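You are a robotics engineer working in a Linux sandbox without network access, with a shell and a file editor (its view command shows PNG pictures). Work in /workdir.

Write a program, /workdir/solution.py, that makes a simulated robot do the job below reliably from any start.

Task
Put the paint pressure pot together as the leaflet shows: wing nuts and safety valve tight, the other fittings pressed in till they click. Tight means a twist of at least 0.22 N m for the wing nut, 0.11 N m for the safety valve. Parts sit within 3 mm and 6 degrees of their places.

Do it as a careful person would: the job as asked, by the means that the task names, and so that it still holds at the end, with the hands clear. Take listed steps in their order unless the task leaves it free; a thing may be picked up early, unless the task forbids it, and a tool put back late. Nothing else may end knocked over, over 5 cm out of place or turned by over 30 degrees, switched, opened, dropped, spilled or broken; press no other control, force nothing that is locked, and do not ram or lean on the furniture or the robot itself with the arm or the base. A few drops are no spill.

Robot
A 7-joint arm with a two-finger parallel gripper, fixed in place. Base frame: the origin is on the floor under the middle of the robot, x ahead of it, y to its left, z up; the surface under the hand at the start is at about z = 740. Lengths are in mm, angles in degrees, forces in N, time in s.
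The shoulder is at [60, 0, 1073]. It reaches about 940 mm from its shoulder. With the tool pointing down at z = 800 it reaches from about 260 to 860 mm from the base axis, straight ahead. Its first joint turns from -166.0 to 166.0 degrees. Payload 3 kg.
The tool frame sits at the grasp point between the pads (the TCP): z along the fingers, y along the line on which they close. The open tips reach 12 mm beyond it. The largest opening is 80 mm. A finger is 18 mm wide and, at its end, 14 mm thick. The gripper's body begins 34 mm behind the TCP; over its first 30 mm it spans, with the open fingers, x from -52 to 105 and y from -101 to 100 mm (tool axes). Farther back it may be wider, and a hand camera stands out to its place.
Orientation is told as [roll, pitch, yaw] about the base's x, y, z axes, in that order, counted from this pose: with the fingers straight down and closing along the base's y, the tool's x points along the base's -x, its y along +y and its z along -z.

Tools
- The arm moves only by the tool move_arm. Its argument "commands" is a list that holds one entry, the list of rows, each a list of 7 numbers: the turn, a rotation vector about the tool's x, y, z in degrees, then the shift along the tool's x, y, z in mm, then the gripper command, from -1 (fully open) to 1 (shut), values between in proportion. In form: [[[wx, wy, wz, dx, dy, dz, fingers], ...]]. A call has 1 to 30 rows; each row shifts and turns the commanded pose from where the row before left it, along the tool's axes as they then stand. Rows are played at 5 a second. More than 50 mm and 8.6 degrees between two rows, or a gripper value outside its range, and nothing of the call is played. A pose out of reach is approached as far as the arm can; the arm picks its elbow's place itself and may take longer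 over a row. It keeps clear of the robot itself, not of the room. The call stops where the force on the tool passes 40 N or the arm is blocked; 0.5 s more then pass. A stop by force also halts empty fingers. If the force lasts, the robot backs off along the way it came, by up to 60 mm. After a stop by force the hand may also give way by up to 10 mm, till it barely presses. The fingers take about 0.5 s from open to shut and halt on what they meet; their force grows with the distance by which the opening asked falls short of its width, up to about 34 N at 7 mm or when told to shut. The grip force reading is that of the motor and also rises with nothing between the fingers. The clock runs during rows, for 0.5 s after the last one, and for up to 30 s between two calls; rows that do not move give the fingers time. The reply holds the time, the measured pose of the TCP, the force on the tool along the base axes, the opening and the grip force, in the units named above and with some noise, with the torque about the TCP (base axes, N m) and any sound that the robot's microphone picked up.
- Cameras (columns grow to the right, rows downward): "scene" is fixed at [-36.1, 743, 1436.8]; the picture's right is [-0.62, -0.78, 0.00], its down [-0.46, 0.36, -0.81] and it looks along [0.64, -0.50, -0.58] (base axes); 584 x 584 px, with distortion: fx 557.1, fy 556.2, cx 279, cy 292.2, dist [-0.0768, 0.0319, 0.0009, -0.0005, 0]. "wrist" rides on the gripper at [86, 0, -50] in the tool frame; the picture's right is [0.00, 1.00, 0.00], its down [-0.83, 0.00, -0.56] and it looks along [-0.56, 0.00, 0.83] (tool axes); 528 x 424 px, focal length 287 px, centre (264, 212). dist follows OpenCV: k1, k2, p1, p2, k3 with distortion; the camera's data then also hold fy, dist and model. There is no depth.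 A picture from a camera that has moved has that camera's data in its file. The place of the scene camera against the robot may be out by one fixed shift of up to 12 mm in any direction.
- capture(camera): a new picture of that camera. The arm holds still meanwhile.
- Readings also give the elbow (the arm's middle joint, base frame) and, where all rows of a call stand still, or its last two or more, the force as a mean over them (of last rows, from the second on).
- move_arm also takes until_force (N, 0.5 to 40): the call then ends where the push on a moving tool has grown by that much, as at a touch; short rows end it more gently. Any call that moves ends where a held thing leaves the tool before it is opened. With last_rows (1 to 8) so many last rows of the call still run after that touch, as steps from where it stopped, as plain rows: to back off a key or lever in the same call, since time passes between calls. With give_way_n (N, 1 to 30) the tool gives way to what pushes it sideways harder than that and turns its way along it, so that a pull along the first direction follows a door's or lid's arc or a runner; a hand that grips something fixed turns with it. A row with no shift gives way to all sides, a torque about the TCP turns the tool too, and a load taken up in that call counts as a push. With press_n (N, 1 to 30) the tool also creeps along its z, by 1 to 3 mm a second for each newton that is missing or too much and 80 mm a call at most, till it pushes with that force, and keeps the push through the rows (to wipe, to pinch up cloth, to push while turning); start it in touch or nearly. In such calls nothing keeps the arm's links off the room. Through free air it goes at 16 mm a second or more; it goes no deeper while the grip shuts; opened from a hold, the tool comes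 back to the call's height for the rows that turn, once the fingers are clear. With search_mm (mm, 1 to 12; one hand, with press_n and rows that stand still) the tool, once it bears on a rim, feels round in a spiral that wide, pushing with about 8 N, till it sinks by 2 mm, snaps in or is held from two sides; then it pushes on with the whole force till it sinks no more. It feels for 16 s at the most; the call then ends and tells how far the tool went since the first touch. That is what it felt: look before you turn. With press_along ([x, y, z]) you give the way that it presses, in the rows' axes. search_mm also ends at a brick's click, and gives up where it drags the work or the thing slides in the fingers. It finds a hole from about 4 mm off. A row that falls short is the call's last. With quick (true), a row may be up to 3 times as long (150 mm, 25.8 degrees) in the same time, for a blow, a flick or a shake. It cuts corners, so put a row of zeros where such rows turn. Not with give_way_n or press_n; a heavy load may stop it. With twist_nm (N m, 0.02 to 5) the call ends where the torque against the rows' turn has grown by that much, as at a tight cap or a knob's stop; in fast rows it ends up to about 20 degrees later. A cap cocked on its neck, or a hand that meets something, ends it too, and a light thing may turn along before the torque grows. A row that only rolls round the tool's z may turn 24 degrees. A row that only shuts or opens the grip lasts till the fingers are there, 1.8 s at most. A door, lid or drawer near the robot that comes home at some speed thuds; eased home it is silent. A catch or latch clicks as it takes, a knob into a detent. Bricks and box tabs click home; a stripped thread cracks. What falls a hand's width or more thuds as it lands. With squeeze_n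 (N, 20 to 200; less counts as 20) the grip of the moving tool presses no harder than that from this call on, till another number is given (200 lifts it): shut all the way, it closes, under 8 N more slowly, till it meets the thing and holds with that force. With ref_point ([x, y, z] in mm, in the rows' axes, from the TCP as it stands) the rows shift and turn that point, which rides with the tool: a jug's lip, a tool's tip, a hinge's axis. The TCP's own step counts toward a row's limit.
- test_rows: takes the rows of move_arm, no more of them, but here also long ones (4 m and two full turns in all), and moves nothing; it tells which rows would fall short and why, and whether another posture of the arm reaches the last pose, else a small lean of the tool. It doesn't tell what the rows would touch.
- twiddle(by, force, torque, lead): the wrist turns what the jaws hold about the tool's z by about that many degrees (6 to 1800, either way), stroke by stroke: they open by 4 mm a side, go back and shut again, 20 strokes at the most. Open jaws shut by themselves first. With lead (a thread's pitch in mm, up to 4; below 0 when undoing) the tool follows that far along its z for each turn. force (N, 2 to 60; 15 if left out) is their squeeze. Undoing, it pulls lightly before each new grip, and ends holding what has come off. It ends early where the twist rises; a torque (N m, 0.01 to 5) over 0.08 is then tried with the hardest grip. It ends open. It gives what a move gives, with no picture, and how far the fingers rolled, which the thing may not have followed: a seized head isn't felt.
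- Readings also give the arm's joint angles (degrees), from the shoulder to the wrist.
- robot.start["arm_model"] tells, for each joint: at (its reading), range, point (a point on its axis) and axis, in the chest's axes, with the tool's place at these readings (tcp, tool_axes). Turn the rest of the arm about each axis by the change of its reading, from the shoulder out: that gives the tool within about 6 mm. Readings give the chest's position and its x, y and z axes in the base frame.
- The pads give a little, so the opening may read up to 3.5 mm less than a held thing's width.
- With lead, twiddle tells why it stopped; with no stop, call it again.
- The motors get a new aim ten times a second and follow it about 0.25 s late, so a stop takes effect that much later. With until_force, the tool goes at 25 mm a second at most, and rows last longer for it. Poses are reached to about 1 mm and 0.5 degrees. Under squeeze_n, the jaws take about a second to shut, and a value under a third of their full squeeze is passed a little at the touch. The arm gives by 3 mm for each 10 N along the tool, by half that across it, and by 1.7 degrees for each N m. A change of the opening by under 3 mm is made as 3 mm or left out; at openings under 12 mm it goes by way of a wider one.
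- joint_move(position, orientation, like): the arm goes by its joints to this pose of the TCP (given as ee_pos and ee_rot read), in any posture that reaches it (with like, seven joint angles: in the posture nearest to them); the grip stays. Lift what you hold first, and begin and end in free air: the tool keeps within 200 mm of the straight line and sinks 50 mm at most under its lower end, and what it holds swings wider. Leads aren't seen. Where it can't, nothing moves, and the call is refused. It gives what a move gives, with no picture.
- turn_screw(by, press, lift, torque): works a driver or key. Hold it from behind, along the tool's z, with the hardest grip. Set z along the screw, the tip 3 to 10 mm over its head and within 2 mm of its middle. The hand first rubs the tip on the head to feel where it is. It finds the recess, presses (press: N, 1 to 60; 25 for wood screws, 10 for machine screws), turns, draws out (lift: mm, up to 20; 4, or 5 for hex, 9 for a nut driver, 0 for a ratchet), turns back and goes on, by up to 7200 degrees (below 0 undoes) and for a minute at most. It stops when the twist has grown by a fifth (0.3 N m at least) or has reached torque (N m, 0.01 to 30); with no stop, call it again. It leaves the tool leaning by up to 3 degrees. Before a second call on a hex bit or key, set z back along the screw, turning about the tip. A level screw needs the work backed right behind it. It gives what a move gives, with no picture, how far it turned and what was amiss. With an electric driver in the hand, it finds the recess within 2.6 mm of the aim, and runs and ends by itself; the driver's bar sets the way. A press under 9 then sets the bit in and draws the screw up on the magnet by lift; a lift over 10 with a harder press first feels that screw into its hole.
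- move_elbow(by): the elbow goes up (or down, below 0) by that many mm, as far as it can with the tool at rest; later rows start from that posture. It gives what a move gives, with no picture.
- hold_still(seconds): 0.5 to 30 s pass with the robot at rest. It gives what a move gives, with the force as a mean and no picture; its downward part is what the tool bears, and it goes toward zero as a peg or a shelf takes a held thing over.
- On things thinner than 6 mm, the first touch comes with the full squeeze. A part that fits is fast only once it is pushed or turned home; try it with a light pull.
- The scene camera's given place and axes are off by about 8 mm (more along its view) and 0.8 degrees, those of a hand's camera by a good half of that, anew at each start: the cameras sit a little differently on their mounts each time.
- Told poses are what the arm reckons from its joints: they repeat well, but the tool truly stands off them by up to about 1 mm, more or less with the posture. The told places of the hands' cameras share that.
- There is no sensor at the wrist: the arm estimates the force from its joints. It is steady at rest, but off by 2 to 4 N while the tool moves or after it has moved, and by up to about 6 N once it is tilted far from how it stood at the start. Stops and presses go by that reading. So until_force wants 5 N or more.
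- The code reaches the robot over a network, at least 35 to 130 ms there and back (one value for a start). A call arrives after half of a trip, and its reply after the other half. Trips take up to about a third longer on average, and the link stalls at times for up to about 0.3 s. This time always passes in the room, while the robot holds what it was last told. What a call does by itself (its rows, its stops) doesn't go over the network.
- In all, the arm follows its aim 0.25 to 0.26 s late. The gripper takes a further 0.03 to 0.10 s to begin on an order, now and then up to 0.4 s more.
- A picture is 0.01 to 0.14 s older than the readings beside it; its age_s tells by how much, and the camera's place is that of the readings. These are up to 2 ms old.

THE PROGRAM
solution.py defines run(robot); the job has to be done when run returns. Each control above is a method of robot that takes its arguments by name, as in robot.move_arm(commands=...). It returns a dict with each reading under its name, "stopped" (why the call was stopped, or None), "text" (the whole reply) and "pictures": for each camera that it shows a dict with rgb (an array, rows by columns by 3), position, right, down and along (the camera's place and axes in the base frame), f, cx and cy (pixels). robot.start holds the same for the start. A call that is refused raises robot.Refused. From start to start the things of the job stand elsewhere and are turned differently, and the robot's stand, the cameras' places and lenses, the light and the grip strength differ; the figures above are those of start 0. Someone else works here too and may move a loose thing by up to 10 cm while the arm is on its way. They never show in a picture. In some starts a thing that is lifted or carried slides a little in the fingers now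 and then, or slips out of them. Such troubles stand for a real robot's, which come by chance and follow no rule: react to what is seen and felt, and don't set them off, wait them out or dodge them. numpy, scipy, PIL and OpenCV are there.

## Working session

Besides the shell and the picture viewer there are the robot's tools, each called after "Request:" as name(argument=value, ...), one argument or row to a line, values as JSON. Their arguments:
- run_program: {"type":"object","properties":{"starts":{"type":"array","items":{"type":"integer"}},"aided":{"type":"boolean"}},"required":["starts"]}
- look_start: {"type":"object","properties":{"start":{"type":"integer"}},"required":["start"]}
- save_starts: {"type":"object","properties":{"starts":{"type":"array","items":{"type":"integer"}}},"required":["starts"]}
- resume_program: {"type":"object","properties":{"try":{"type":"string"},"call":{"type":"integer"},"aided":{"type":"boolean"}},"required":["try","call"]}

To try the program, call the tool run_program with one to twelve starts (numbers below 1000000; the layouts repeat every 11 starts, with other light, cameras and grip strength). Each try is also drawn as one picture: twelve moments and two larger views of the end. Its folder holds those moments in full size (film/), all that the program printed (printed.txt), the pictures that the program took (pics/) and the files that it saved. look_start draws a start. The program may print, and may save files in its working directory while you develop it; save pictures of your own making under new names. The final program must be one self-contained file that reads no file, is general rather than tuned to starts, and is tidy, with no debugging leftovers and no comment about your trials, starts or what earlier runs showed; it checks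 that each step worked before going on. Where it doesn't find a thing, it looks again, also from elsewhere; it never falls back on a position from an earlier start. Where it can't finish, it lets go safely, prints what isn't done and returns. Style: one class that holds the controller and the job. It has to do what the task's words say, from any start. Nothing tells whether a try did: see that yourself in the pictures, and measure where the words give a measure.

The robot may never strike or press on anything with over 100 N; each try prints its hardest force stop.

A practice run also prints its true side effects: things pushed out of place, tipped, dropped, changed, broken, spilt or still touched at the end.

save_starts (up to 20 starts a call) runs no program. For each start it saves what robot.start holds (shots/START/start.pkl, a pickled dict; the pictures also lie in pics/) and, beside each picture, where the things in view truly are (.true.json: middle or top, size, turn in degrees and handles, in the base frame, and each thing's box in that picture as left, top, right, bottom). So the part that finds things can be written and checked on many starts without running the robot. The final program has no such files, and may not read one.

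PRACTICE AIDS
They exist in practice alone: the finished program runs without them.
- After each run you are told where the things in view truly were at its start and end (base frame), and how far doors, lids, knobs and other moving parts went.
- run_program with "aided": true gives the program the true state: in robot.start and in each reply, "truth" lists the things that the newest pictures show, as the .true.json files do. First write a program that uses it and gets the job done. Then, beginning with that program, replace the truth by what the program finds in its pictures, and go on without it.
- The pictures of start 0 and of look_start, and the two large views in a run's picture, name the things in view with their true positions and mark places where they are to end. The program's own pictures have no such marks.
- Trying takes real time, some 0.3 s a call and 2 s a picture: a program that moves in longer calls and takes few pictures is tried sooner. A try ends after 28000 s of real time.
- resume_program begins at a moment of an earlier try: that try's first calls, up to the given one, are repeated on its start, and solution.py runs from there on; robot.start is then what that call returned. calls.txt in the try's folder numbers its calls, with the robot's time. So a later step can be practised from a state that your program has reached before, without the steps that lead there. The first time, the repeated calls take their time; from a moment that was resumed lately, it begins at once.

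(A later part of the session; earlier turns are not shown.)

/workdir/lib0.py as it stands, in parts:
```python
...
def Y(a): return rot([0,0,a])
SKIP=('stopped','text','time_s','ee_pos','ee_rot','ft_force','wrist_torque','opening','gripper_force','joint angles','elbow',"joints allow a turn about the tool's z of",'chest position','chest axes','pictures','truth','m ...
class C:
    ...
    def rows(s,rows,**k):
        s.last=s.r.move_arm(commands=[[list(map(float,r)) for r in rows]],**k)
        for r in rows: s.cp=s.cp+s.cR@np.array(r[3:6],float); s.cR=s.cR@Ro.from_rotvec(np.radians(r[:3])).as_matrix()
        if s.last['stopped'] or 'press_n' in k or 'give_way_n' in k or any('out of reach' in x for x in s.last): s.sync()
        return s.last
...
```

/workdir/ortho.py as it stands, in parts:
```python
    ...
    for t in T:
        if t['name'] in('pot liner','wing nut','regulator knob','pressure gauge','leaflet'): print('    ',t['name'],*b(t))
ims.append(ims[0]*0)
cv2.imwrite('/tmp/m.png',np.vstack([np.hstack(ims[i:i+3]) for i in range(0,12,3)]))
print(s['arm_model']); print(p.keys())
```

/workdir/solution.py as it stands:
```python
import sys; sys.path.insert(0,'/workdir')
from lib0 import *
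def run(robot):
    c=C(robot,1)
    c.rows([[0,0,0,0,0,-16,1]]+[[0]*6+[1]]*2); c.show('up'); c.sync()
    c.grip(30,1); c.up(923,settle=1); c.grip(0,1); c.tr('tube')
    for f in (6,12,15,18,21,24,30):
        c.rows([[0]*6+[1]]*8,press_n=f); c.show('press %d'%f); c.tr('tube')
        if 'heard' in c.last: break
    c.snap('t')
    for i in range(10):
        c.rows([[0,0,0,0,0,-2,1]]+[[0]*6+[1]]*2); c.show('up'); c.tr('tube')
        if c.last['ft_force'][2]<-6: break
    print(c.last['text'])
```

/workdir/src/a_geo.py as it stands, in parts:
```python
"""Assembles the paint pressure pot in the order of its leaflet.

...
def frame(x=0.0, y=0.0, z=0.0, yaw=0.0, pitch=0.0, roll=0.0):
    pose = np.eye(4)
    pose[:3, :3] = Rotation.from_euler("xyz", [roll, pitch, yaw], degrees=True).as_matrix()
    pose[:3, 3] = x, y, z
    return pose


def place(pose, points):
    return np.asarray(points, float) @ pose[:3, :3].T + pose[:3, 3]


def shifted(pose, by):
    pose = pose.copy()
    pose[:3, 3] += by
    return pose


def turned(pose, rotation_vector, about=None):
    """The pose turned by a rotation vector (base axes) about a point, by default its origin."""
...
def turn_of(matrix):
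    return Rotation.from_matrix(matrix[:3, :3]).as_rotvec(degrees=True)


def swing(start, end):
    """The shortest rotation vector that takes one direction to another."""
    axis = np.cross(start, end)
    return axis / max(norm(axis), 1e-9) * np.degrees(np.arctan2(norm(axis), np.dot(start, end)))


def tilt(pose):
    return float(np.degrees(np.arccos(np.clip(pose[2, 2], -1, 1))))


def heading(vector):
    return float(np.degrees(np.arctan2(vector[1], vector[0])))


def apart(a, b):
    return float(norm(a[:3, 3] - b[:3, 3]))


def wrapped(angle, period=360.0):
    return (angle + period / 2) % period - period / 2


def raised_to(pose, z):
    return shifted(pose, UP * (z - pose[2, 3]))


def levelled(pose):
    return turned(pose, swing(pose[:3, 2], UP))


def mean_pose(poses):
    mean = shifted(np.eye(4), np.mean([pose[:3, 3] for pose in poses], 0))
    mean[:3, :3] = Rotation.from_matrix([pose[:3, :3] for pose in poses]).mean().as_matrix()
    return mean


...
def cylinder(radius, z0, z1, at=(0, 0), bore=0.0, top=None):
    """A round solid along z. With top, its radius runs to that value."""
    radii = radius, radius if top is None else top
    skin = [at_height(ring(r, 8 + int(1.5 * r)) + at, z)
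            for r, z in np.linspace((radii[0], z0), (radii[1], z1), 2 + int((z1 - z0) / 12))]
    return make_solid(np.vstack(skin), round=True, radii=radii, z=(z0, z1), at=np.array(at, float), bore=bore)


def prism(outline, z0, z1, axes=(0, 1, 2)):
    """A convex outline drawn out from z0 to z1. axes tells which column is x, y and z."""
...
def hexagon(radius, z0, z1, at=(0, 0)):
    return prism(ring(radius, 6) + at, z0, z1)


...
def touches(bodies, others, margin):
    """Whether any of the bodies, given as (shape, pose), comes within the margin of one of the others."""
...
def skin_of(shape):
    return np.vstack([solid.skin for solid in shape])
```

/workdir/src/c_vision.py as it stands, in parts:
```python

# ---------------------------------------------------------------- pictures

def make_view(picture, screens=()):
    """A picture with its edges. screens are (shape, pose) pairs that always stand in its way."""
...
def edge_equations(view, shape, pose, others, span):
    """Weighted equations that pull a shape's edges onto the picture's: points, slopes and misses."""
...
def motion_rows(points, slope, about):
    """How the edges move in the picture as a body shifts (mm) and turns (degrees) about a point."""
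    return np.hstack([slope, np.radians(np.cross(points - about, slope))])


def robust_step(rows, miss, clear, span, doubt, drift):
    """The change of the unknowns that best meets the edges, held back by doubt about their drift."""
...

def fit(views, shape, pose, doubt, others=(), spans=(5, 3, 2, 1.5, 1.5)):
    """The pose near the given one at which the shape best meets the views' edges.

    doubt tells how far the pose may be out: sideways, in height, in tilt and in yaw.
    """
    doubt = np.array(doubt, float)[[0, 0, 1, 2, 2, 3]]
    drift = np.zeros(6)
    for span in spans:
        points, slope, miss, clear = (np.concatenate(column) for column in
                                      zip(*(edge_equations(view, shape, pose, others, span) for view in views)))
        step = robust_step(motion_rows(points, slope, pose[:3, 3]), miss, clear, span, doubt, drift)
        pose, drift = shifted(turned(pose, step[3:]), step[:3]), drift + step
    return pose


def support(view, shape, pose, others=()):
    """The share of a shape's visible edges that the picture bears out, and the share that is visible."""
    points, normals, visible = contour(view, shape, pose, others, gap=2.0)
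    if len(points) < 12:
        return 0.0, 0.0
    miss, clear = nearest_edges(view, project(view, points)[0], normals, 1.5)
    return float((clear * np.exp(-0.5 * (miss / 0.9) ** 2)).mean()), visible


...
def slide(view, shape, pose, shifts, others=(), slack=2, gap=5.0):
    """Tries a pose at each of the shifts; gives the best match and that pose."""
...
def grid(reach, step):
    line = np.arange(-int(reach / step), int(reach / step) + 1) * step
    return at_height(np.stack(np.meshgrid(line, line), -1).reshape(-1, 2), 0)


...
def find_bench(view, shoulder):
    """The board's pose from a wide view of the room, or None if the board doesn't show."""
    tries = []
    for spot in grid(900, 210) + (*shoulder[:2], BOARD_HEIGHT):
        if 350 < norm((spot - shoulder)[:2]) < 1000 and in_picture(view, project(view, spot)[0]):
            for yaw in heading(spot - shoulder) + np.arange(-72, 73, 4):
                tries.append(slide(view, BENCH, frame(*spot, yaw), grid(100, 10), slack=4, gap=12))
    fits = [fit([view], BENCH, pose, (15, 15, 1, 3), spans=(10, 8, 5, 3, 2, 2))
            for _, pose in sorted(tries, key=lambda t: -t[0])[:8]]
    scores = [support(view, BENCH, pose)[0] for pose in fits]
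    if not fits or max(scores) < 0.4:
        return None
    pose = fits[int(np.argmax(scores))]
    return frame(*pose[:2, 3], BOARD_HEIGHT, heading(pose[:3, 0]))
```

View /tmp/m.png

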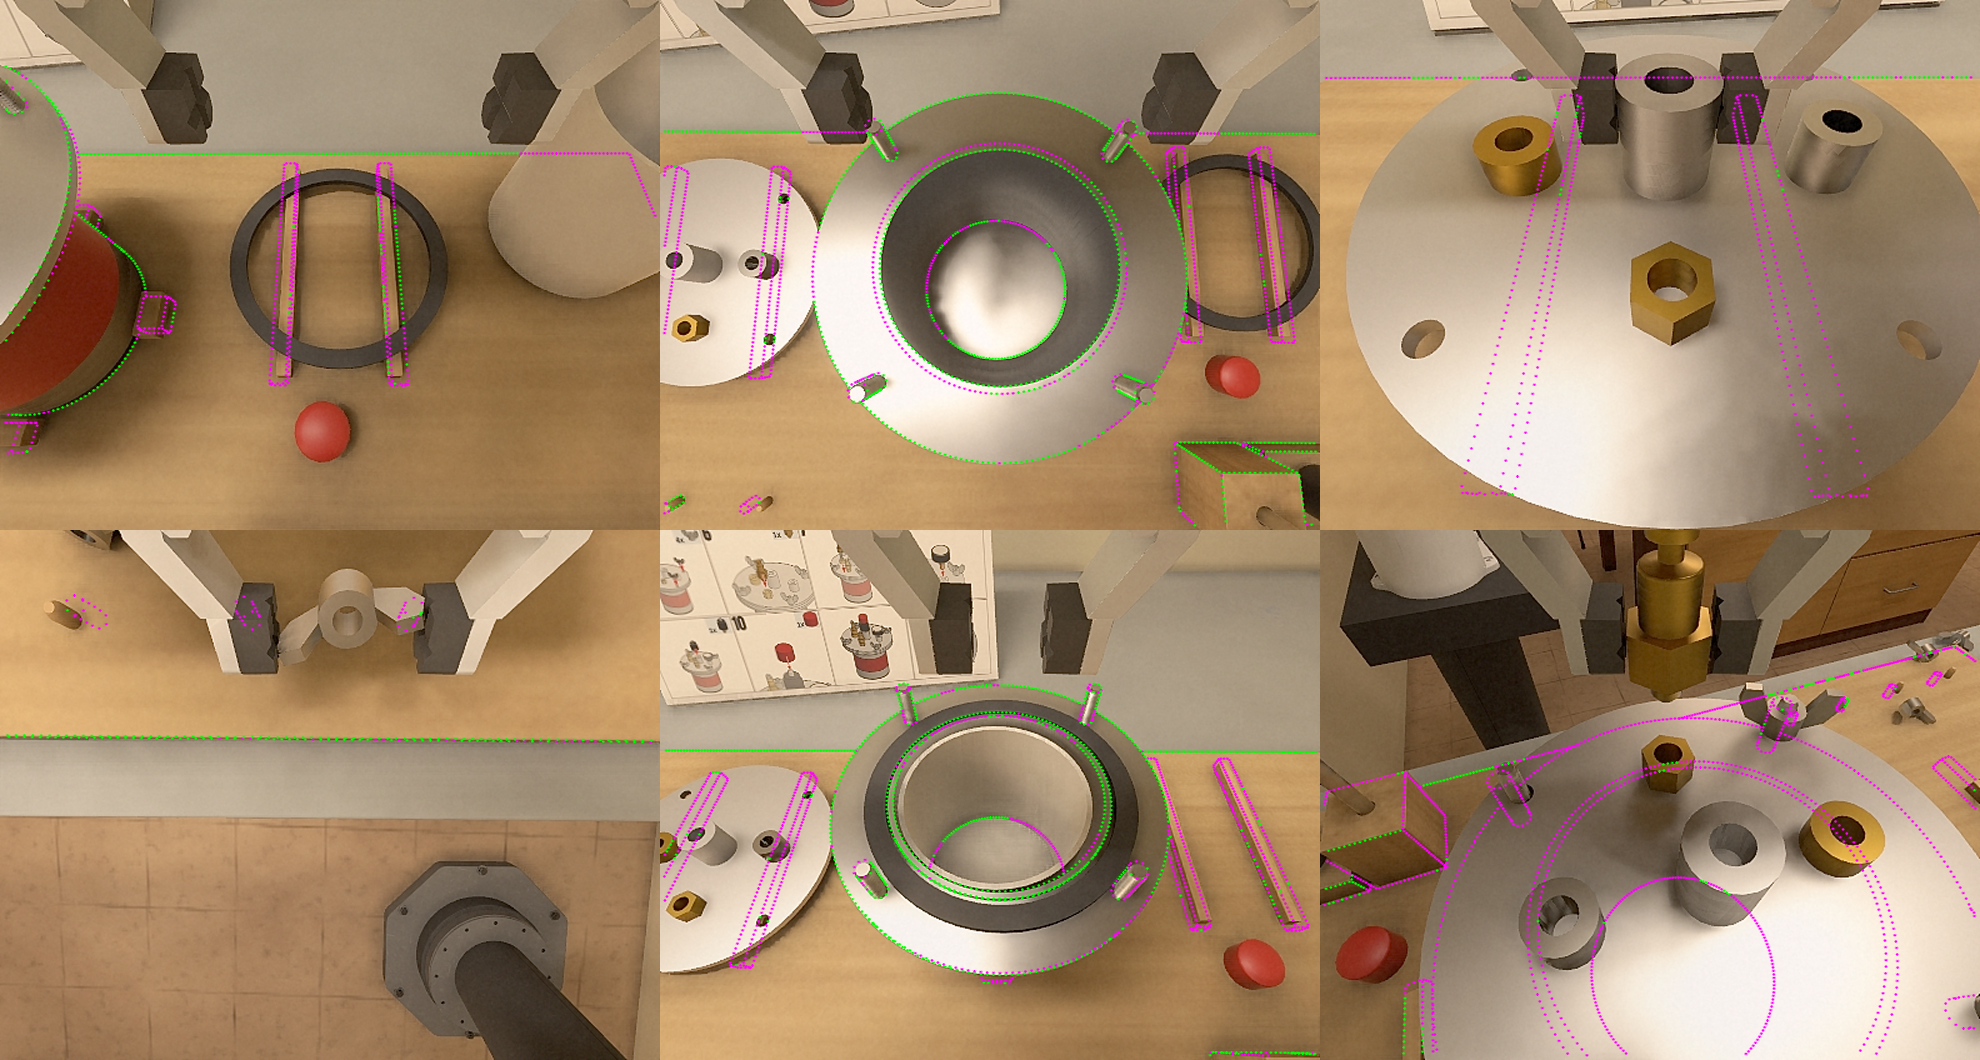

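```bash
cd /workdir; cat > src/b_parts.py <<'E'


# ---------------------------------------------------------------- the parts, each from its base up

STUDS = [(-58.7, 58.7), (58.7, -58.7), (-58.7, -58.7), (58.7, 58.7)]
WING = np.array([(8.3, 2.5), (17, 6.5), (21, 15), (20, 22.3), (13, 22.3), (8.3, 13)])

SHAPES = {
    "pot": [cylinder(63.5, 0, 133, bore=60), cylinder(95, 124, 130, bore=63.3),
            *(cylinder(4, 130, 157, at) for at in STUDS)],
    "liner": [cylinder(56.5, 0, 122, bore=53.5)],
    "gasket": [cylinder(76.3, 0, 5, bore=64.2)],
    "lid": [cylinder(95, 0, 6), cylinder(14, 6, 36, bore=6.4), cylinder(11, 6, 24, (0, -50), bore=5.4),
            cylinder(12, 6, 18, (0, 46), bore=5.6), hexagon(11.5, 6, 19, (-50, 0)), cylinder(5.5, 18.9, 19, (-50, 0)),
            *(cylinder(4.8, 5.9, 6, at) for at in STUDS)],
    "nut": [cylinder(8.5, 0, 13, bore=4.1), prism(WING, -2, 2, (0, 2, 1)), prism(WING * (-1, 1), -2, 2, (0, 2, 1))],
    "valve": [cylinder(5, 2, 11), hexagon(12.7, 11, 25), cylinder(8, 25, 39), cylinder(3, 39, 45), cylinder(6, 45, 48)],
    "tube": [cylinder(5, 0, 134), cylinder(11, 134, 150), cylinder(6.5, 150, 171)],
    "gauge": [cylinder(5, 0, 25), cylinder(21, 25, 42), cylinder(18.5, 41.9, 42)],
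    "regulator": [cylinder(6, 0, 18), cylinder(18, 18, 39), cylinder(15, 39, 50), cylinder(5, 50, 62)],
    "knob": [cylinder(16, 0, 20)],
}

# The board that the kit lies on and what stands round it, from the middle of the pot's foot.
BOARD_HEIGHT = 752.0
BOARD = [box(-215, 145, -450, 450, -12, 0), box(-175, -125, -195, -145, 0, 60), box(-175, -125, -395, -200, 0, 20)]
RESTS = [*(box(-38, 118, y - 4, y + 4, 0, 12) for y in (-238, -162)),
         *(box(-82, 112, y - 4, y + 4, 0, 12) for y in (192.5, 287.5)),
         *(cylinder(3.3, 0, 13, (-170, y)) for y in (180, 250, 320, 390)),
         box(-81, 81, -10, 10, 0, 14), box(-10, 10, -81, 81, 0, 14)]
ROOM = [box(-255, 595, -600, 600, -40, -12), box(-255, 595, -620, -600, -12, 600), box(175, 400, -50, 560, -12, 260)]
BENCH = [*BOARD, *SHAPES["pot"], cylinder(95, 12, 18, (15, 240)), cylinder(76.3, 12, 17, (40, -200), 64.2)]
HOLDERS = {"gasket": (40, -200, 12), "lid": (15, 240, 12), "valve": (-150, -370, 9), "tube": (-150, -170, 0),
           "regulator": (-150, -235, 6)}

# ---------------------------------------------------------------- the hand, in the tool's axes

FINGERTIP = 12.3
REACH = 708.0
PALM = [prism([(-24, -31), (24, -31), (35, -100), (-35, -100)], -105, 105, (0, 2, 1)),
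        box(-56, 110, -22, 22, -95, -52), box(70, 110, -22, 22, -52, -41), cylinder(50, -210, -100)]
WRIST = [cylinder(68, -68, 68)]


@lru_cache(maxsize=None)
def fingers(width, short=0.0):
    pad = np.array([(0, FINGERTIP - short), (13.5, FINGERTIP - short), (15, -9), (0, -9)])
    shank = np.array([(0, -9), (15, -9), (28, -36), (8, -36)])
    return [prism((outline + (width / 2, 0)) * (side, 1), -10, 10, (2, 0, 1))
            for outline in (pad, shank) for side in (1, -1)]


def pointing(x=0.0, y=0.0, z=0.0, yaw=0.0, lean=0.0):
    """A tool pose with the fingers down; a positive lean about the closing axis lifts the camera."""
    return frame(x, y, z, yaw, lean) @ FINGERS_DOWN
E
python3 - <<'E'
s=open('/workdir/src/c_vision.py').read()
a=s.index('def fit(');b=s.index('def support')
s=s[:a]+'''def fit(views, shape, pose, doubt, others=(), spans=(5, 3, 2, 1.5, 1.5), axes=np.eye(4)):
    """The pose near the given one at which the shape best meets the views' edges.

    doubt tells how far the pose may be out: along each of the axes, then about each of them.
    """
    drift, axes = np.zeros(6), np.kron(np.eye(2), axes[:3, :3])
    for span in spans:
        points, slope, miss, clear = (np.concatenate(column) for column in
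                                      zip(*(edge_equations(view, shape, pose, others, span) for view in views)))
        middle = place(pose, shape[0].middle)
        step = robust_step(motion_rows(points, slope, middle) @ axes, miss, clear, span, doubt, drift)
        pose, drift = shifted(turned(pose, (axes @ step)[3:], middle), (axes @ step)[:3]), drift + step
    return pose


def fit_mount(views, shape, poses):
    """How the camera sits off its told place, from the poses at which one upright thing showed in several views.

    Gives that offset and the thing's pose; the views are corrected.
    """
    pose = levelled(raised_to(mean_pose(poses), BOARD_HEIGHT))
    mount = mean_pose([inverse(view.told) @ pose @ inverse(seen) @ view.pose for view, seen in zip(views, poses)])
    for span in (4, 3, 2, 1.5, 1.5):
        equations = []
        for view in views:
            view.pose = view.told @ mount
            points, slope, miss, clear = edge_equations(view, shape, pose, (), span)
            camera = -motion_rows(points, slope, view.pose[:3, 3]) @ np.kron(np.eye(2), view.pose[:3, :3])
            equations.append((np.hstack([camera, motion_rows(points, slope, pose[:3, 3])[:, (0, 1, 5)]]), miss, clear))
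        step = robust_step(*(np.concatenate(column) for column in zip(*equations)), span, [10] * 9, np.zeros(9))
        mount = mount @ shifted(turned(np.eye(4), step[3:6]), step[:3])
        pose = shifted(turned(pose, UP * step[8]), (*step[6:8], 0))
    for view in views:
        view.pose = view.told @ mount
    return mount, pose


'''+s[b:]
s=s.replace("(15, 15, 1, 3), spans=(10, 8, 5, 3, 2, 2))","(15, 15, 15, 1, 1, 3), spans=(10, 8, 5, 3, 2, 2))")
open('/workdir/src/c_vision.py','w').write(s)
E
cat > src/d_arm.py <<'E'


# ---------------------------------------------------------------- the controller and the job


class PotAssembly:
    """Drives the arm and puts the pot together. A step that goes wrong raises RuntimeError and is tried anew."""

    def __init__(self, robot):
        self.robot = robot
        self.note(robot.start)
        self.shoulder = np.add(robot.start["chest position"], robot.start["arm_model"]["point"][0])
        self.camera = inverse(self.tool) @ make_view(robot.start["pictures"]["wrist"]).told
        self.mount = np.eye(4)
        self.width = 80.0
        self.board = None
        self.pot = Record(kind="pot", pose=None)
        self.parts = []
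        self.held = self.hold = None

    # ------------------------------------------------------------ moving

    def note(self, reply):
        self.reply = reply
        self.opening = reply["opening"]
        self.tool = frame(*reply["ee_pos"], *reply["ee_rot"][::-1]) @ FINGERS_DOWN

    def rows(self, poses):
        steps = [inverse(start) @ end for start, end in zip([self.tool, *poses], poses)]
        return [[float(value) for value in (*turn_of(step), *step[:3, 3], 1 - self.width / 40)] for step in steps]

    def play(self, poses, **options):
        """Goes through the poses, one to a row. Tells whether it got to the end."""
        for first in range(0, len(poses), 29):
            self.note(self.robot.move_arm(commands=[self.rows(poses[first:first + 29])], **options))
            if self.reply["stopped"]:
                return False
        return True

    def azimuth(self, pose):
        return heading(pose[:3, 3] - self.shoulder)

    def posture(self, pose):
        """A tool pose as its place, its lean (a rotation vector) and the wrist's turn from straight ahead."""
        lean = swing(-UP, pose[:3, 2])
        twist = heading(-turned(pose, -lean)[:3, 0]) - self.azimuth(pose)
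        return np.array([*pose[:3, 3], *lean, wrapped(twist - 45) + 45])

    def pose_of(self, posture):
        yaw = posture[6] + heading(posture[:3] - self.shoulder)
        return turned(pointing(*posture[:3], yaw), posture[3:6])

    def line(self, start, end, pace=40.0):
        """The rows' poses of a straight move, with the wrist turning the way that its range allows."""
        first, last = self.posture(start), self.posture(end)
        turn = norm(last[3:6] - first[3:6]) + abs(last[6] - first[6])
        turn += 1.4 * abs(wrapped(self.azimuth(end) - self.azimuth(start)))
        count = 1 + int(max(apart(start, end) / pace, turn / 8))
        return [self.pose_of(posture) for posture in np.linspace(first, last, count + 1)[1:]]

    def wrist(self, pose):
        back = place(pose, (0, 0, -207))
        inward = place(inverse(pose), self.shoulder)[:2]
        return shifted(pose, back - pose[:3, 3] + pose[:3, :2] @ (88 * inward / norm(inward)))

    def in_reach(self, pose):
        return norm(self.wrist(pose)[:3, 3] - self.shoulder) < REACH and abs(self.posture(pose)[6] - 45) < 152

    def drawn_in(self, pose):
        """The pose, moved towards the robot as far as the arm's length asks."""
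        while norm(self.wrist(pose)[:3, 3] - self.shoulder) > REACH:
            pose = shifted(pose, -5 * frame(yaw=self.azimuth(pose))[:3, 0])
        return pose

    def bodies(self, *left_out):
        """The (shape, pose) of everything on the bench, but for what is held or left out."""
        things = [thing for thing in (self.pot, *self.parts)
                  if thing.pose is not None and not any(thing is other for other in (self.held, *left_out))]
        return [(BOARD + RESTS + ROOM, self.board), *((SHAPES[thing.kind], thing.pose) for thing in things)]

    def hand(self, pose, width, short=0.0):
        return [(fingers(round(width), short) + PALM, pose), (WRIST, self.wrist(pose))]

    def load(self, pose):
        return [(SHAPES[self.held.kind], pose @ self.hold)] if self.held else []

    def move(self, *goals, pace=40.0):
        """Straight moves through free air."""
        poses = [pose for start, end in zip([self.tool, *goals], goals) for pose in self.line(start, end, pace)]
        if not self.play(poses + poses[-1:]):
            raise RuntimeError(f"the arm was stopped: {self.reply['stopped']}")

    def settle(self, goal, pace=40.0):
        """Moves to a pose in free air and takes out what the joints' friction leaves."""
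        for _ in range(4):
            if apart(self.tool, goal) < 0.5 and norm(turn_of(inverse(self.tool) @ goal)) < 0.35:
                break
            self.move(goal, pace=pace)

    def travel(self, goal):
        """Goes up, across and down to a pose, high enough to pass over all that is on the way."""
        for height in np.arange(max(self.tool[2, 3], goal[2, 3]), 1200, 20):
            up, over = (self.drawn_in(raised_to(pose, height)) for pose in (self.tool, goal))
            if not any(touches(self.hand(pose, self.opening) + self.load(pose), self.bodies(), 15)
                       for pose in self.line(up, over, 25)[:-1]):
                break
        self.move(up, over, goal)

    def creep(self, goal, pace=2.5, force=9):
        """Moves slowly to a pose. Tells whether it got there without meeting anything."""
        return self.play(self.line(self.tool, goal, pace), until_force=force)

    def set_fingers(self, width):
        self.width = float(np.clip(width, 0, 80))
        self.play([self.tool])
E
cat > src/e_see.py <<'E'

    # ------------------------------------------------------------ seeing

    def look(self):
        view = make_view(self.robot.capture(camera="wrist")["pictures"]["wrist"])
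        view.tool = view.told @ inverse(self.camera)
        view.pose = view.told @ self.mount
        view.screens = [(fingers(round(self.opening) - 2), view.tool), (PALM[:1], view.tool)]
        return view

    def overhead(self, point, height, twist=0.0):
        return self.drawn_in(self.pose_of(np.array([*point[:2], height, 0, 0, 0, twist])))

    def find_board(self):
        self.board = find_bench(make_view(self.robot.start["pictures"]["scene"]), self.shoulder)
        self.pot.pose = self.board
        self.move(self.overhead(self.board[:3, 3], self.tool[2, 3]), self.overhead(self.board[:3, 3], 1090))
        view = self.look()
        board = slide(view, BENCH, self.board, grid(80, 5), slack=3)[1]
        board = fit([view], BENCH, board, (9, 9, 9, 1, 1, 3), spans=(10, 8, 5, 3, 2))
        self.pot.pose = self.board = levelled(raised_to(board, BOARD_HEIGHT))

    def calibrate(self):
        """Looks at the pot with the wrist turned all round, which shows how the camera sits on the hand."""
        shape, views, poses = SHAPES["pot"], [], []
        for height, twist in ((1030, -90), (1030, 0), (1030, 90), (1030, 180), (950, 180), (950, 0)):
            self.move(self.overhead(self.pot.pose[:3, 3], height, twist))
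            views.append(self.look())
            pose = slide(views[-1], shape, self.pot.pose, grid(36, 2), slack=3)[1]
            poses.append(fit(views[-1:], shape, pose, (9, 9, 9, 1, 1, 3), spans=(10, 8, 5, 3, 2, 2)))
        self.mount, self.pot.pose = fit_mount(views, shape, poses)
        self.board = self.pot.pose
        return views

    def survey(self, x=-170, yaw=0):
        views = []
        for y in (-390, -130, 130, 390):
            self.move(raised_to(self.tool, 1000), self.drawn_in(raised_to(self.board @ pointing(x, y, 0, yaw), 1000)))
            views.append(self.look())
        return views
E
cat > src/f_job.py <<'E'

    def run(self):
        self.find_board()
        self.calibrate()
        self.survey()
        self.survey(-60, 90)


def run(robot):
    PotAssembly(robot).run()
E
cat > devtail.py <<'E'


# ======== DEV TAIL
import pickle, time, os, traceback
np.set_printoptions(precision=1, suppress=True, linewidth=200)
SKIP = ('text', 'time_s', 'ee_pos', 'ee_rot', 'ft_force', 'wrist_torque', 'opening', 'gripper_force', 'joint angles', 'elbow',
        "joints allow a turn about the tool's z of", 'chest position', 'chest axes', 'pictures', 'truth', 'mean force', 'stops so far')
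NAMES = dict(pot='pressure pot', liner='pot liner', gasket='lid gasket', lid='pot lid', nut='wing nut', valve='safety valve',
             tube='pickup tube', gauge='pressure gauge', regulator='air regulator', knob='regulator knob')
def desc(T):
    return 'None' if T is None else '%s t%.1f y%.1f' % (T[:3, 3], tilt(T), heading(T[:3, 0]))
class Spy:
    def __init__(s, robot): s.r = robot; s.start = robot.start; s.Refused = robot.Refused; s.n = 0; s.truth = []; s.log = open('moves.txt', 'w')
    def __getattr__(s, name):
        def call(**k):
            s.n += 1
            l = getattr(s.r, name)(**k); s.last = l
            if l.get('truth') is not None: s.truth = l['truth']
            if 'ee_pos' in l:
                print(s.n, name[:4], len(k['commands'][0]) if 'commands' in k else '', {a: b for a, b in k.items() if a != 'commands'} or '', 't', l['time_s'], l['ee_pos'], l['ee_rot'], 'F', l['ft_force'], 'T', l['wrist_torque'], 'op', l['opening'], l['gripper_force'],
                      np.round(l['joint angles']).astype(int).tolist(), {a: str(b)[:90] for a, b in l.items() if a not in SKIP and b is not None} or '', file=s.log, flush=True)
            else: print(s.n, name, str(l.get('text'))[:150].replace('\n', ' ') if name != 'capture' else '', file=s.log, flush=True)
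            return l
        return call
class Dev(PotAssembly):
    depth = 0
    def say(s, *a):
        print('[%d]' % s.robot.n, *a, flush=True); print('#', *a, file=s.robot.log, flush=True)
    def look(s, *a, **k):
        v = super().look(*a, **k); l = s.robot.last
        pickle.dump(dict(l['pictures']['wrist'], rgb=None, pose=(v.tool[:3, 3], v.tool[:3, :3]), opening=s.opening, truth=l.get('truth'), mount=s.mount, board=s.board,
                         things=[(t.kind, t.pose) for t in [s.pot, *s.parts]], held=s.held and s.held.kind, hold=s.hold), open('v%04d.pkl' % s.robot.n, 'wb'))
        return v
    def err(s, kind, T):
        if T is None: return ''
        P = skin_of(SHAPES[kind]); c = place(T, (P.min(0) + P.max(0)) / 2)
        L = [t for t in s.robot.truth if t['name'] == NAMES[kind]]
        if not L: return ''
        t = min(L, key=lambda t: norm(t['centre'] - c))
        return 'ERR %s (true t%s y%s)' % (c - t['centre'], t['tilt'], t['yaw'])
    def save(s, tag):
        pickle.dump({k: v for k, v in s.__dict__.items() if k != 'robot'}, open('state%04d.pkl' % s.robot.n, 'wb')); s.say('STATE', tag, 't', s.reply['time_s'], 'cpu %.0f' % time.process_time())
exec(open('/workdir/devhooks.py').read())
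def run(robot):
    spy = Spy(robot)
    if 'arm_model' in robot.start and robot.start['time_s'] < 0.2: job = Dev(spy)
    else:
        f = open('/workdir/resume.txt').read().strip()
        job = Dev.__new__(Dev); job.__dict__.update(pickle.load(open(f, 'rb'))); job.robot = spy; spy.n = int(f[-8:-4])
    try: job.dev_run()
    except Exception: traceback.print_exc(); print(traceback.format_exc())
E
cat > devhooks.py <<'E'
def dev_run(s):
    s.find_board(); s.say('board',desc(s.board),s.err('pot',s.pot.pose))
    V=s.calibrate(); s.say('pot',desc(s.pot.pose),s.err('pot',s.pot.pose),'mount',s.mount[:3,3],turn_of(s.mount).round(2).tolist(),[round(support(v,SHAPES['pot'],s.pot.pose)[0],2) for v in V])
    s.save('cal')
    s.survey(); s.survey(-60,90)
    # close looks at the loose things, from the truth
    import truth as TR
    seen=[]
    for f in sorted(os.listdir('.')):
        if f.startswith('v0'):
            for t in pickle.load(open(f,'rb'))['truth']:
                if not any(o['name']==t['name'] and norm(np.subtract(o['centre'],t['centre']))<8 for o in seen): seen.append(t)
    H={'wing nut':70,'regulator knob':70,'pressure gauge':80,'safety valve':90,'air regulator':90}
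    for t in sorted(seen,key=lambda t:t['centre'][1]-t['centre'][0]*(s.board[1,0]>.5)):
        if t['name'] in H:
            p=s.overhead(t['centre'],t['centre'][2]+H[t['name']],np.random.default_rng(int(t['centre'][0])).uniform(-60,150))
            while touches(s.hand(p,80),s.bodies()+[(SHAPES['tube'],s.board@frame(-150,-170))]+[(SHAPES['liner'],frame(*o['centre'][:2],755)) for o in seen if 'liner' in o['name']],15): p=shifted(p,UP*10)
            s.move(raised_to(s.tool,970),s.drawn_in(raised_to(p,970)),p); s.look(); s.say('close',t['name'],t['centre'])
    s.move(raised_to(s.tool,1000)); s.save('end')
Dev.dev_run=dev_run
E
cat > mk.sh <<'E'
#!/bin/sh
cd /workdir; cat src/[a-f]_*.py > solution.py
if [ "$1" = dev ]; then python3 - <<'P'
t=open('/workdir/devtail.py').read().replace("exec(open('/workdir/devhooks.py').read())",open('/workdir/devhooks.py').read())
open('/workdir/solution.py','a').write(t)
P
fi
python3 -m py_compile solution.py
E
chmod +x mk.sh; sed -i '/import truth as TR/d' devhooks.py; ./mk.sh dev
```

```text
(no output)
```

Request:
run_program(
  starts=[10],
  aided=true,
)

```text
start 10: the program ran to its end; ended at 95 s after 48 calls; force stops 0; side effects: none; picture: runs/018_start10/film.png
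truly, at the start (base frame, mm): pot liner middle [816.0, -305.0, 813.0], turned -109.0 degrees; lid gasket middle [846.0, -105.0, 766.0], turned -90.0 degrees; pot lid middle [821.0, 335.0, 782.0], turned -90.0 degrees; wing nut middle [664.0, 398.0, 760.0], turned 174.0 degrees; wing nut middle [704.0, 458.0, 760.0], turned -3.0 degrees; wing nut middle [634.0, 507.0, 760.0], turned 128.0 degrees; wing nut middle [652.0, 207.0, 760.0], turned 170.0 degrees; pickup tube middle [656.0, -75.0, 837.0], turned -90.0 degrees; air regulator middle [656.0, -140.0, 789.0], turned -90.0 degrees; regulator knob middle [631.0, 61.0, 763.0], turned -24.0 degrees; pressure gauge middle [654.0, -331.0, 773.0], turned -60.0 degrees; safety valve middle [656.0, -275.0, 785.0], turned -90.0 degrees
truly, at the end (base frame, mm): pot liner middle [816.0, -305.0, 813.0], turned -109.0 degrees; lid gasket middle [846.0, -105.0, 766.0], turned -90.0 degrees; pot lid middle [821.0, 335.0, 782.0], turned -90.0 degrees; wing nut middle [664.0, 398.0, 760.0], turned 174.0 degrees; wing nut middle [704.0, 458.0, 760.0], turned -3.0 degrees; wing nut middle [634.0, 507.0, 760.0], turned 128.0 degrees; wing nut middle [652.0, 207.0, 760.0], turned 170.0 degrees; regulator knob middle [631.0, 61.0, 763.0], turned -24.0 degrees; blue tester pot middle [831.0, 832.0, 774.0], turned 0.0 degrees
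[2] board [814.   93.5 752. ] t0.0 y-0.1 ERR [ 8.  -1.5 -0.5] (true t0 y-90.0)
[14] pot [806.8  96.3 752. ] t0.0 y1.7 ERR [ 0.8  1.3 -0.5] (true t0 y-90.0) mount [ 1.2 -0.8 -5.2] [0.45, 0.95, -1.42] [0.58, 0.54, 0.54, 0.59, 0.59, 0.55]
[14] STATE cal t 30.7 cpu 8
[33] close pressure gauge [654.0, -331.0, 773.0]
[35] close safety valve [656.0, -275.0, 785.0]
[37] close air regulator [656.0, -140.0, 789.0]
[39] close regulator knob [631.0, 61.0, 763.0]
[41] close wing nut [652.0, 207.0, 760.0]
[43] close wing nut [664.0, 398.0, 760.0]
[45] close wing nut [704.0, 458.0, 760.0]
[47] close wing nut [634.0, 507.0, 760.0]
[48] STATE end t 94.8 cpu 9
```

```bash
cd /workdir; cut -c1-220 runs/018_start10/moves.txt | head -40; ls runs/018_start10 runs/018_start10/pics | head -60 | tr '\n' ' '
```

```text
1 move 15  t 10.3 [812.9, 103.6, 1090.1] [0.0, 0.0, 7.7] F [-0.2, 0.4, -0.8] T [-0.05, -0.15, 0.24] op 80.0 0.1 [8, 46, -1, 47, 1, 87, 0] 
2 capture 
# board [814.   93.5 752. ] t0.0 y-0.1 ERR [ 8.  -1.5 -0.5] (true t0 y-90.0)
3 move 13  t 13.7 [814.4, 93.9, 1030.6] [0.1, -0.2, -83.0] F [1.1, 2.6, 1.2] T [-0.18, 0.11, 0.32] op 80.0 0.1 [15, 45, -14, 59, 10, 78, 86] 
4 capture 
5 move 13  t 17.1 [814.0, 94.2, 1028.9] [0.0, 0.1, 7.5] F [-0.4, 1.2, -0.4] T [-0.19, -0.14, 0.25] op 80.0 0.1 [7, 44, 0, 59, 0, 77, 0] 
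6 capture 
7 move 13  t 20.4 [814.4, 93.2, 1030.0] [0.0, -0.1, 97.1] F [-1.0, 1.3, -1.2] T [0.05, -0.15, 0.18] op 80.0 0.1 [-1, 45, 14, 58, -10, 78, -86] 
8 capture 
9 move 13  t 23.8 [814.2, 92.8, 1029.8] [0.0, 0.0, -173.3] F [0.5, 1.8, -1.1] T [-0.14, 0.02, 0.23] op 80.0 0.0 [-8, 47, 27, 58, -19, 79, -172] 
10 capture 
11 move 3  t 25.2 [813.6, 93.8, 950.6] [0.0, 0.0, -172.8] F [-0.9, 2.4, -0.3] T [-0.13, -0.03, 0.2] op 80.0 0.1 [-9, 49, 26, 66, -21, 69, -171] 
12 capture 
13 move 24  t 30.7 [813.5, 93.8, 950.9] [0.2, -0.1, 7.0] F [1.1, -0.5, -0.6] T [0.07, -0.01, 0.17] op 80.0 0.1 [9, 46, -3, 67, 2, 67, -1] 
14 capture 
# pot [806.8  96.3 752. ] t0.0 y1.7 ERR [ 0.8  1.3 -0.5] (true t0 y-90.0) mount [ 1.2 -0.8 -5.2] [0.45, 0.95, -1.42] [0.58, 0.54, 0.54, 0.59, 0.59, 0.55]
# STATE cal t 30.7 cpu 8
15 move 14  t 34.5 [649.0, -299.3, 1000.8] [-0.1, 0.4, 2.0] F [0.3, 1.4, -1.5] T [-0.13, -0.04, 0.21] op 80.0 0.0 [-17, 24, -12, 97, 5, 60, -32] 
16 capture 
17 move 10  t 37.2 [641.8, -38.1, 999.5] [0.0, -0.2, 1.4] F [0.6, 1.5, -0.5] T [0.03, 0.1, 0.2] op 80.0 0.1 [0, 10, -4, 116, 1, 53, -6] 
18 capture 
19 move 10  t 39.9 [633.3, 220.8, 999.8] [0.1, -0.2, 1.8] F [-1.0, 0.0, 0.5] T [0.05, -0.12, 0.13] op 80.0 0.2 [15, 15, 6, 109, -2, 55, 21] 
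20 capture 
21 move 9  t 42.3 [625.5, 481.6, 999.1] [-0.1, -0.1, 1.3] F [-1.3, 1.6, -0.2] T [-0.01, -0.05, 0.09] op 80.0 0.0 [35, 40, 8, 70, -6, 70, 42] 
22 capture 
23 move 29  t 48.8 [748.9, -220.0, 1001.8] [0.2, 0.1, 82.5] F [-0.7, 1.9, -1.1] T [-0.16, -0.06, 0.36] op 80.0 0.0 [-21, 36, 4, 78, -3, 67, -99] 
24 move 4  t 50.1 [757.5, -295.6, 999.4] [-0.1, 0.0, 91.5] F [0.5, 1.0, -1.0] T [0.06, -0.03, 0.18] op 80.0 0.1 [-26, 44, 5, 64, -4, 72, -113] 
25 capture 
26 move 9  t 52.6 [751.4, -34.8, 1000.3] [-0.2, 0.2, 91.3] F [-0.2, -0.2, 0.3] T [0.05, -0.01, -0.03] op 80.0 0.0 [-11, 29, 10, 88, -6, 63, -91] 
27 capture 
28 move 9  t 55.2 [742.1, 225.0, 1000.6] [0.2, -0.1, 91.7] F [0.1, -0.4, -1.1] T [-0.03, -0.09, 0.2] op 80.0 0.1 [7, 35, 15, 79, -9, 67, -69] 
29 capture 
30 move 8  t 57.5 [694.5, 454.6, 999.8] [-0.1, 0.3, 92.0] F [0.3, 1.7, 0.2] T [-0.17, -0.04, 0.06] op 80.0 0.0 [28, 53, 16, 49, -13, 79, -52] 
31 capture 
32 move 25  t 63.1 [651.5, -329.7, 848.9] [0.4, -0.1, -21.4] F [1.6, 0.1, 0.5] T [-0.03, 0.15, 0.19] op 80.0 0.1 [-18, 39, -13, 97, 12, 45, -15] 
33 capture 
# close pressure gauge [654.0, -331.0, 773.0]
34 move 14  t 66.6 [656.1, -275.5, 875.1] [-0.2, 0.2, -56.1] F [0.4, 0.8, 1.4] T [-0.12, 0.0, 0.19] op 80.0 0.0 [-9, 34, -18, 102, 14, 46, 23] 
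35 capture 
# close safety valve [656.0, -275.0, 785.0]
runs/018_start10: calls.txt film film.png moves.txt pics printed.txt solution.py state0014.pkl state0048.pkl v0002.pkl v0004.pkl v0006.pkl v0008.pkl v0010.pkl v0012.pkl v0014.pkl v0016.pkl v0018.pkl v0020.pkl v0022.pkl v0025.pkl v0027.pkl v0029.pkl v0031.pkl v0033.pkl v0035.pkl v0037.pkl v0039.pkl v0041.pkl v0043.pkl v0045.pkl v0047.pkl  runs/018_start10/pics: 000_scene.json 000_scene.png 000_wrist.json 000_wrist.png 003_wrist.json 003_wrist.png 005_wrist.json 005_wrist.png 008_wrist.json 008_wrist.png 010_wrist.json 010_wrist.png 013_wrist.json 013_wrist.png 015_wrist.json 015_wrist.png 018_wrist.json 018_wrist.png 020_wrist.json 020_wrist.png 023_wrist.json 023_wrist.png 025_wrist.json 025_wrist.png 028_wrist.json 
```

View /workdir/runs/018_start10/film.png

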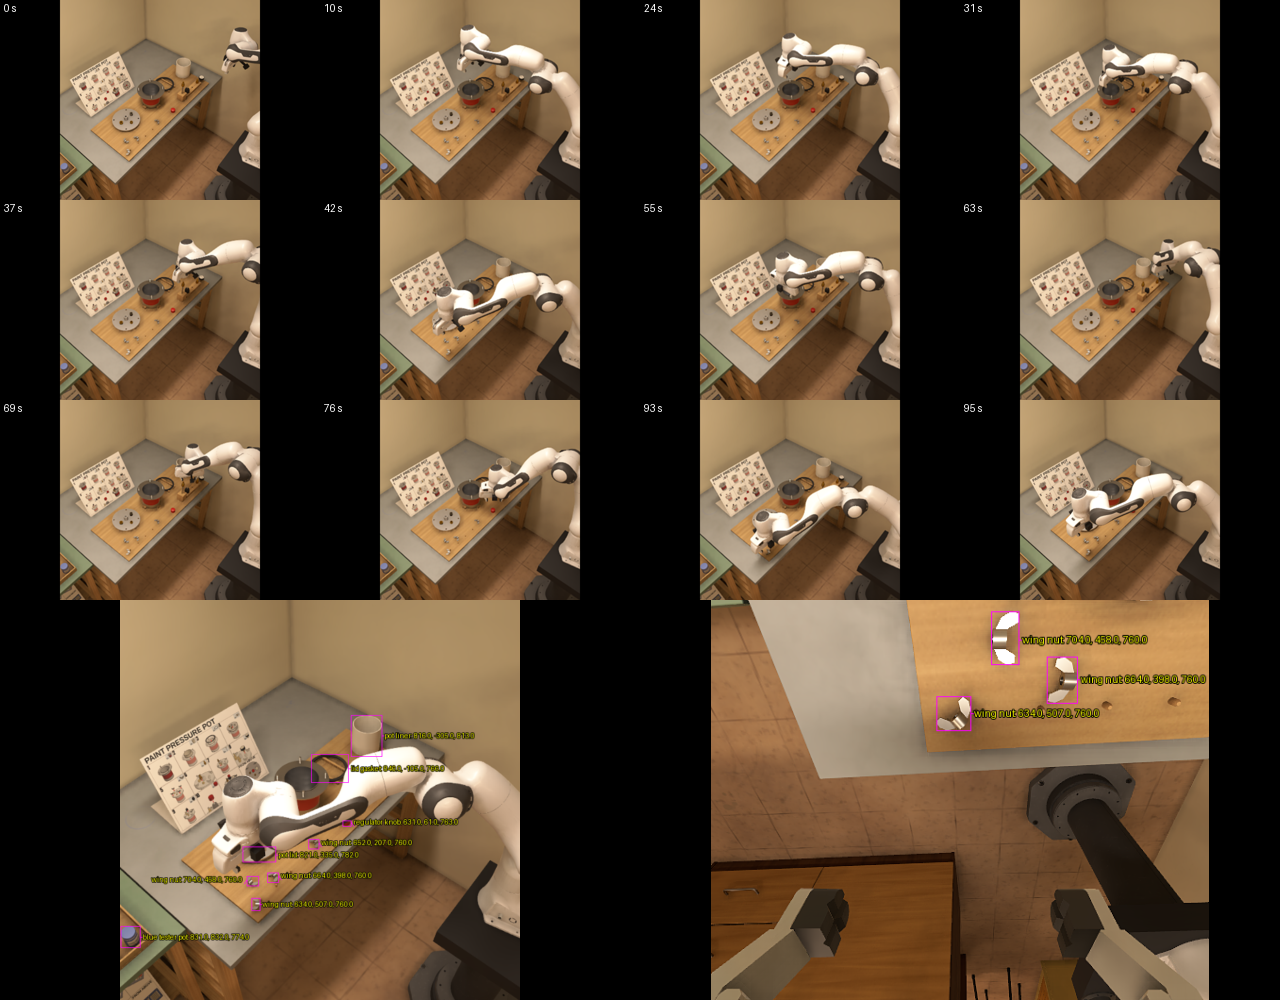

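```bash
cd /workdir; head -8 runs/018_start10/calls.txt; python3 - <<'E'
s=open('src/e_see.py').read()
s=s.replace('''        for height, twist in ((1030, -90), (1030, 0), (1030, 90), (1030, 180), (950, 180), (950, 0)):
            self.move(self.overhead(self.pot.pose[:3, 3], height, twist))
''','''        for aside, height, twist in ((0, 1030, -90), (-110, 1010, 0), (110, 1010, 0), (0, 1030, 90), (0, 1030, 180),
                                     (0, 960, 180), (0, 960, 0)):
            self.move(self.overhead(place(self.board, (0, aside, 0)), height, twist))
''')
open('src/e_see.py','w').write(s)
s=open('devtail.py').read().replace("rgb=None, ","")
open('devtail.py','w').write(s)
E
./mk.sh dev
```

```text
1 10.3 s move_arm
2 10.4 s capture
3 13.7 s move_arm
4 13.8 s capture
5 17.1 s move_arm
6 17.1 s capture
7 20.4 s move_arm
8 20.5 s capture
```

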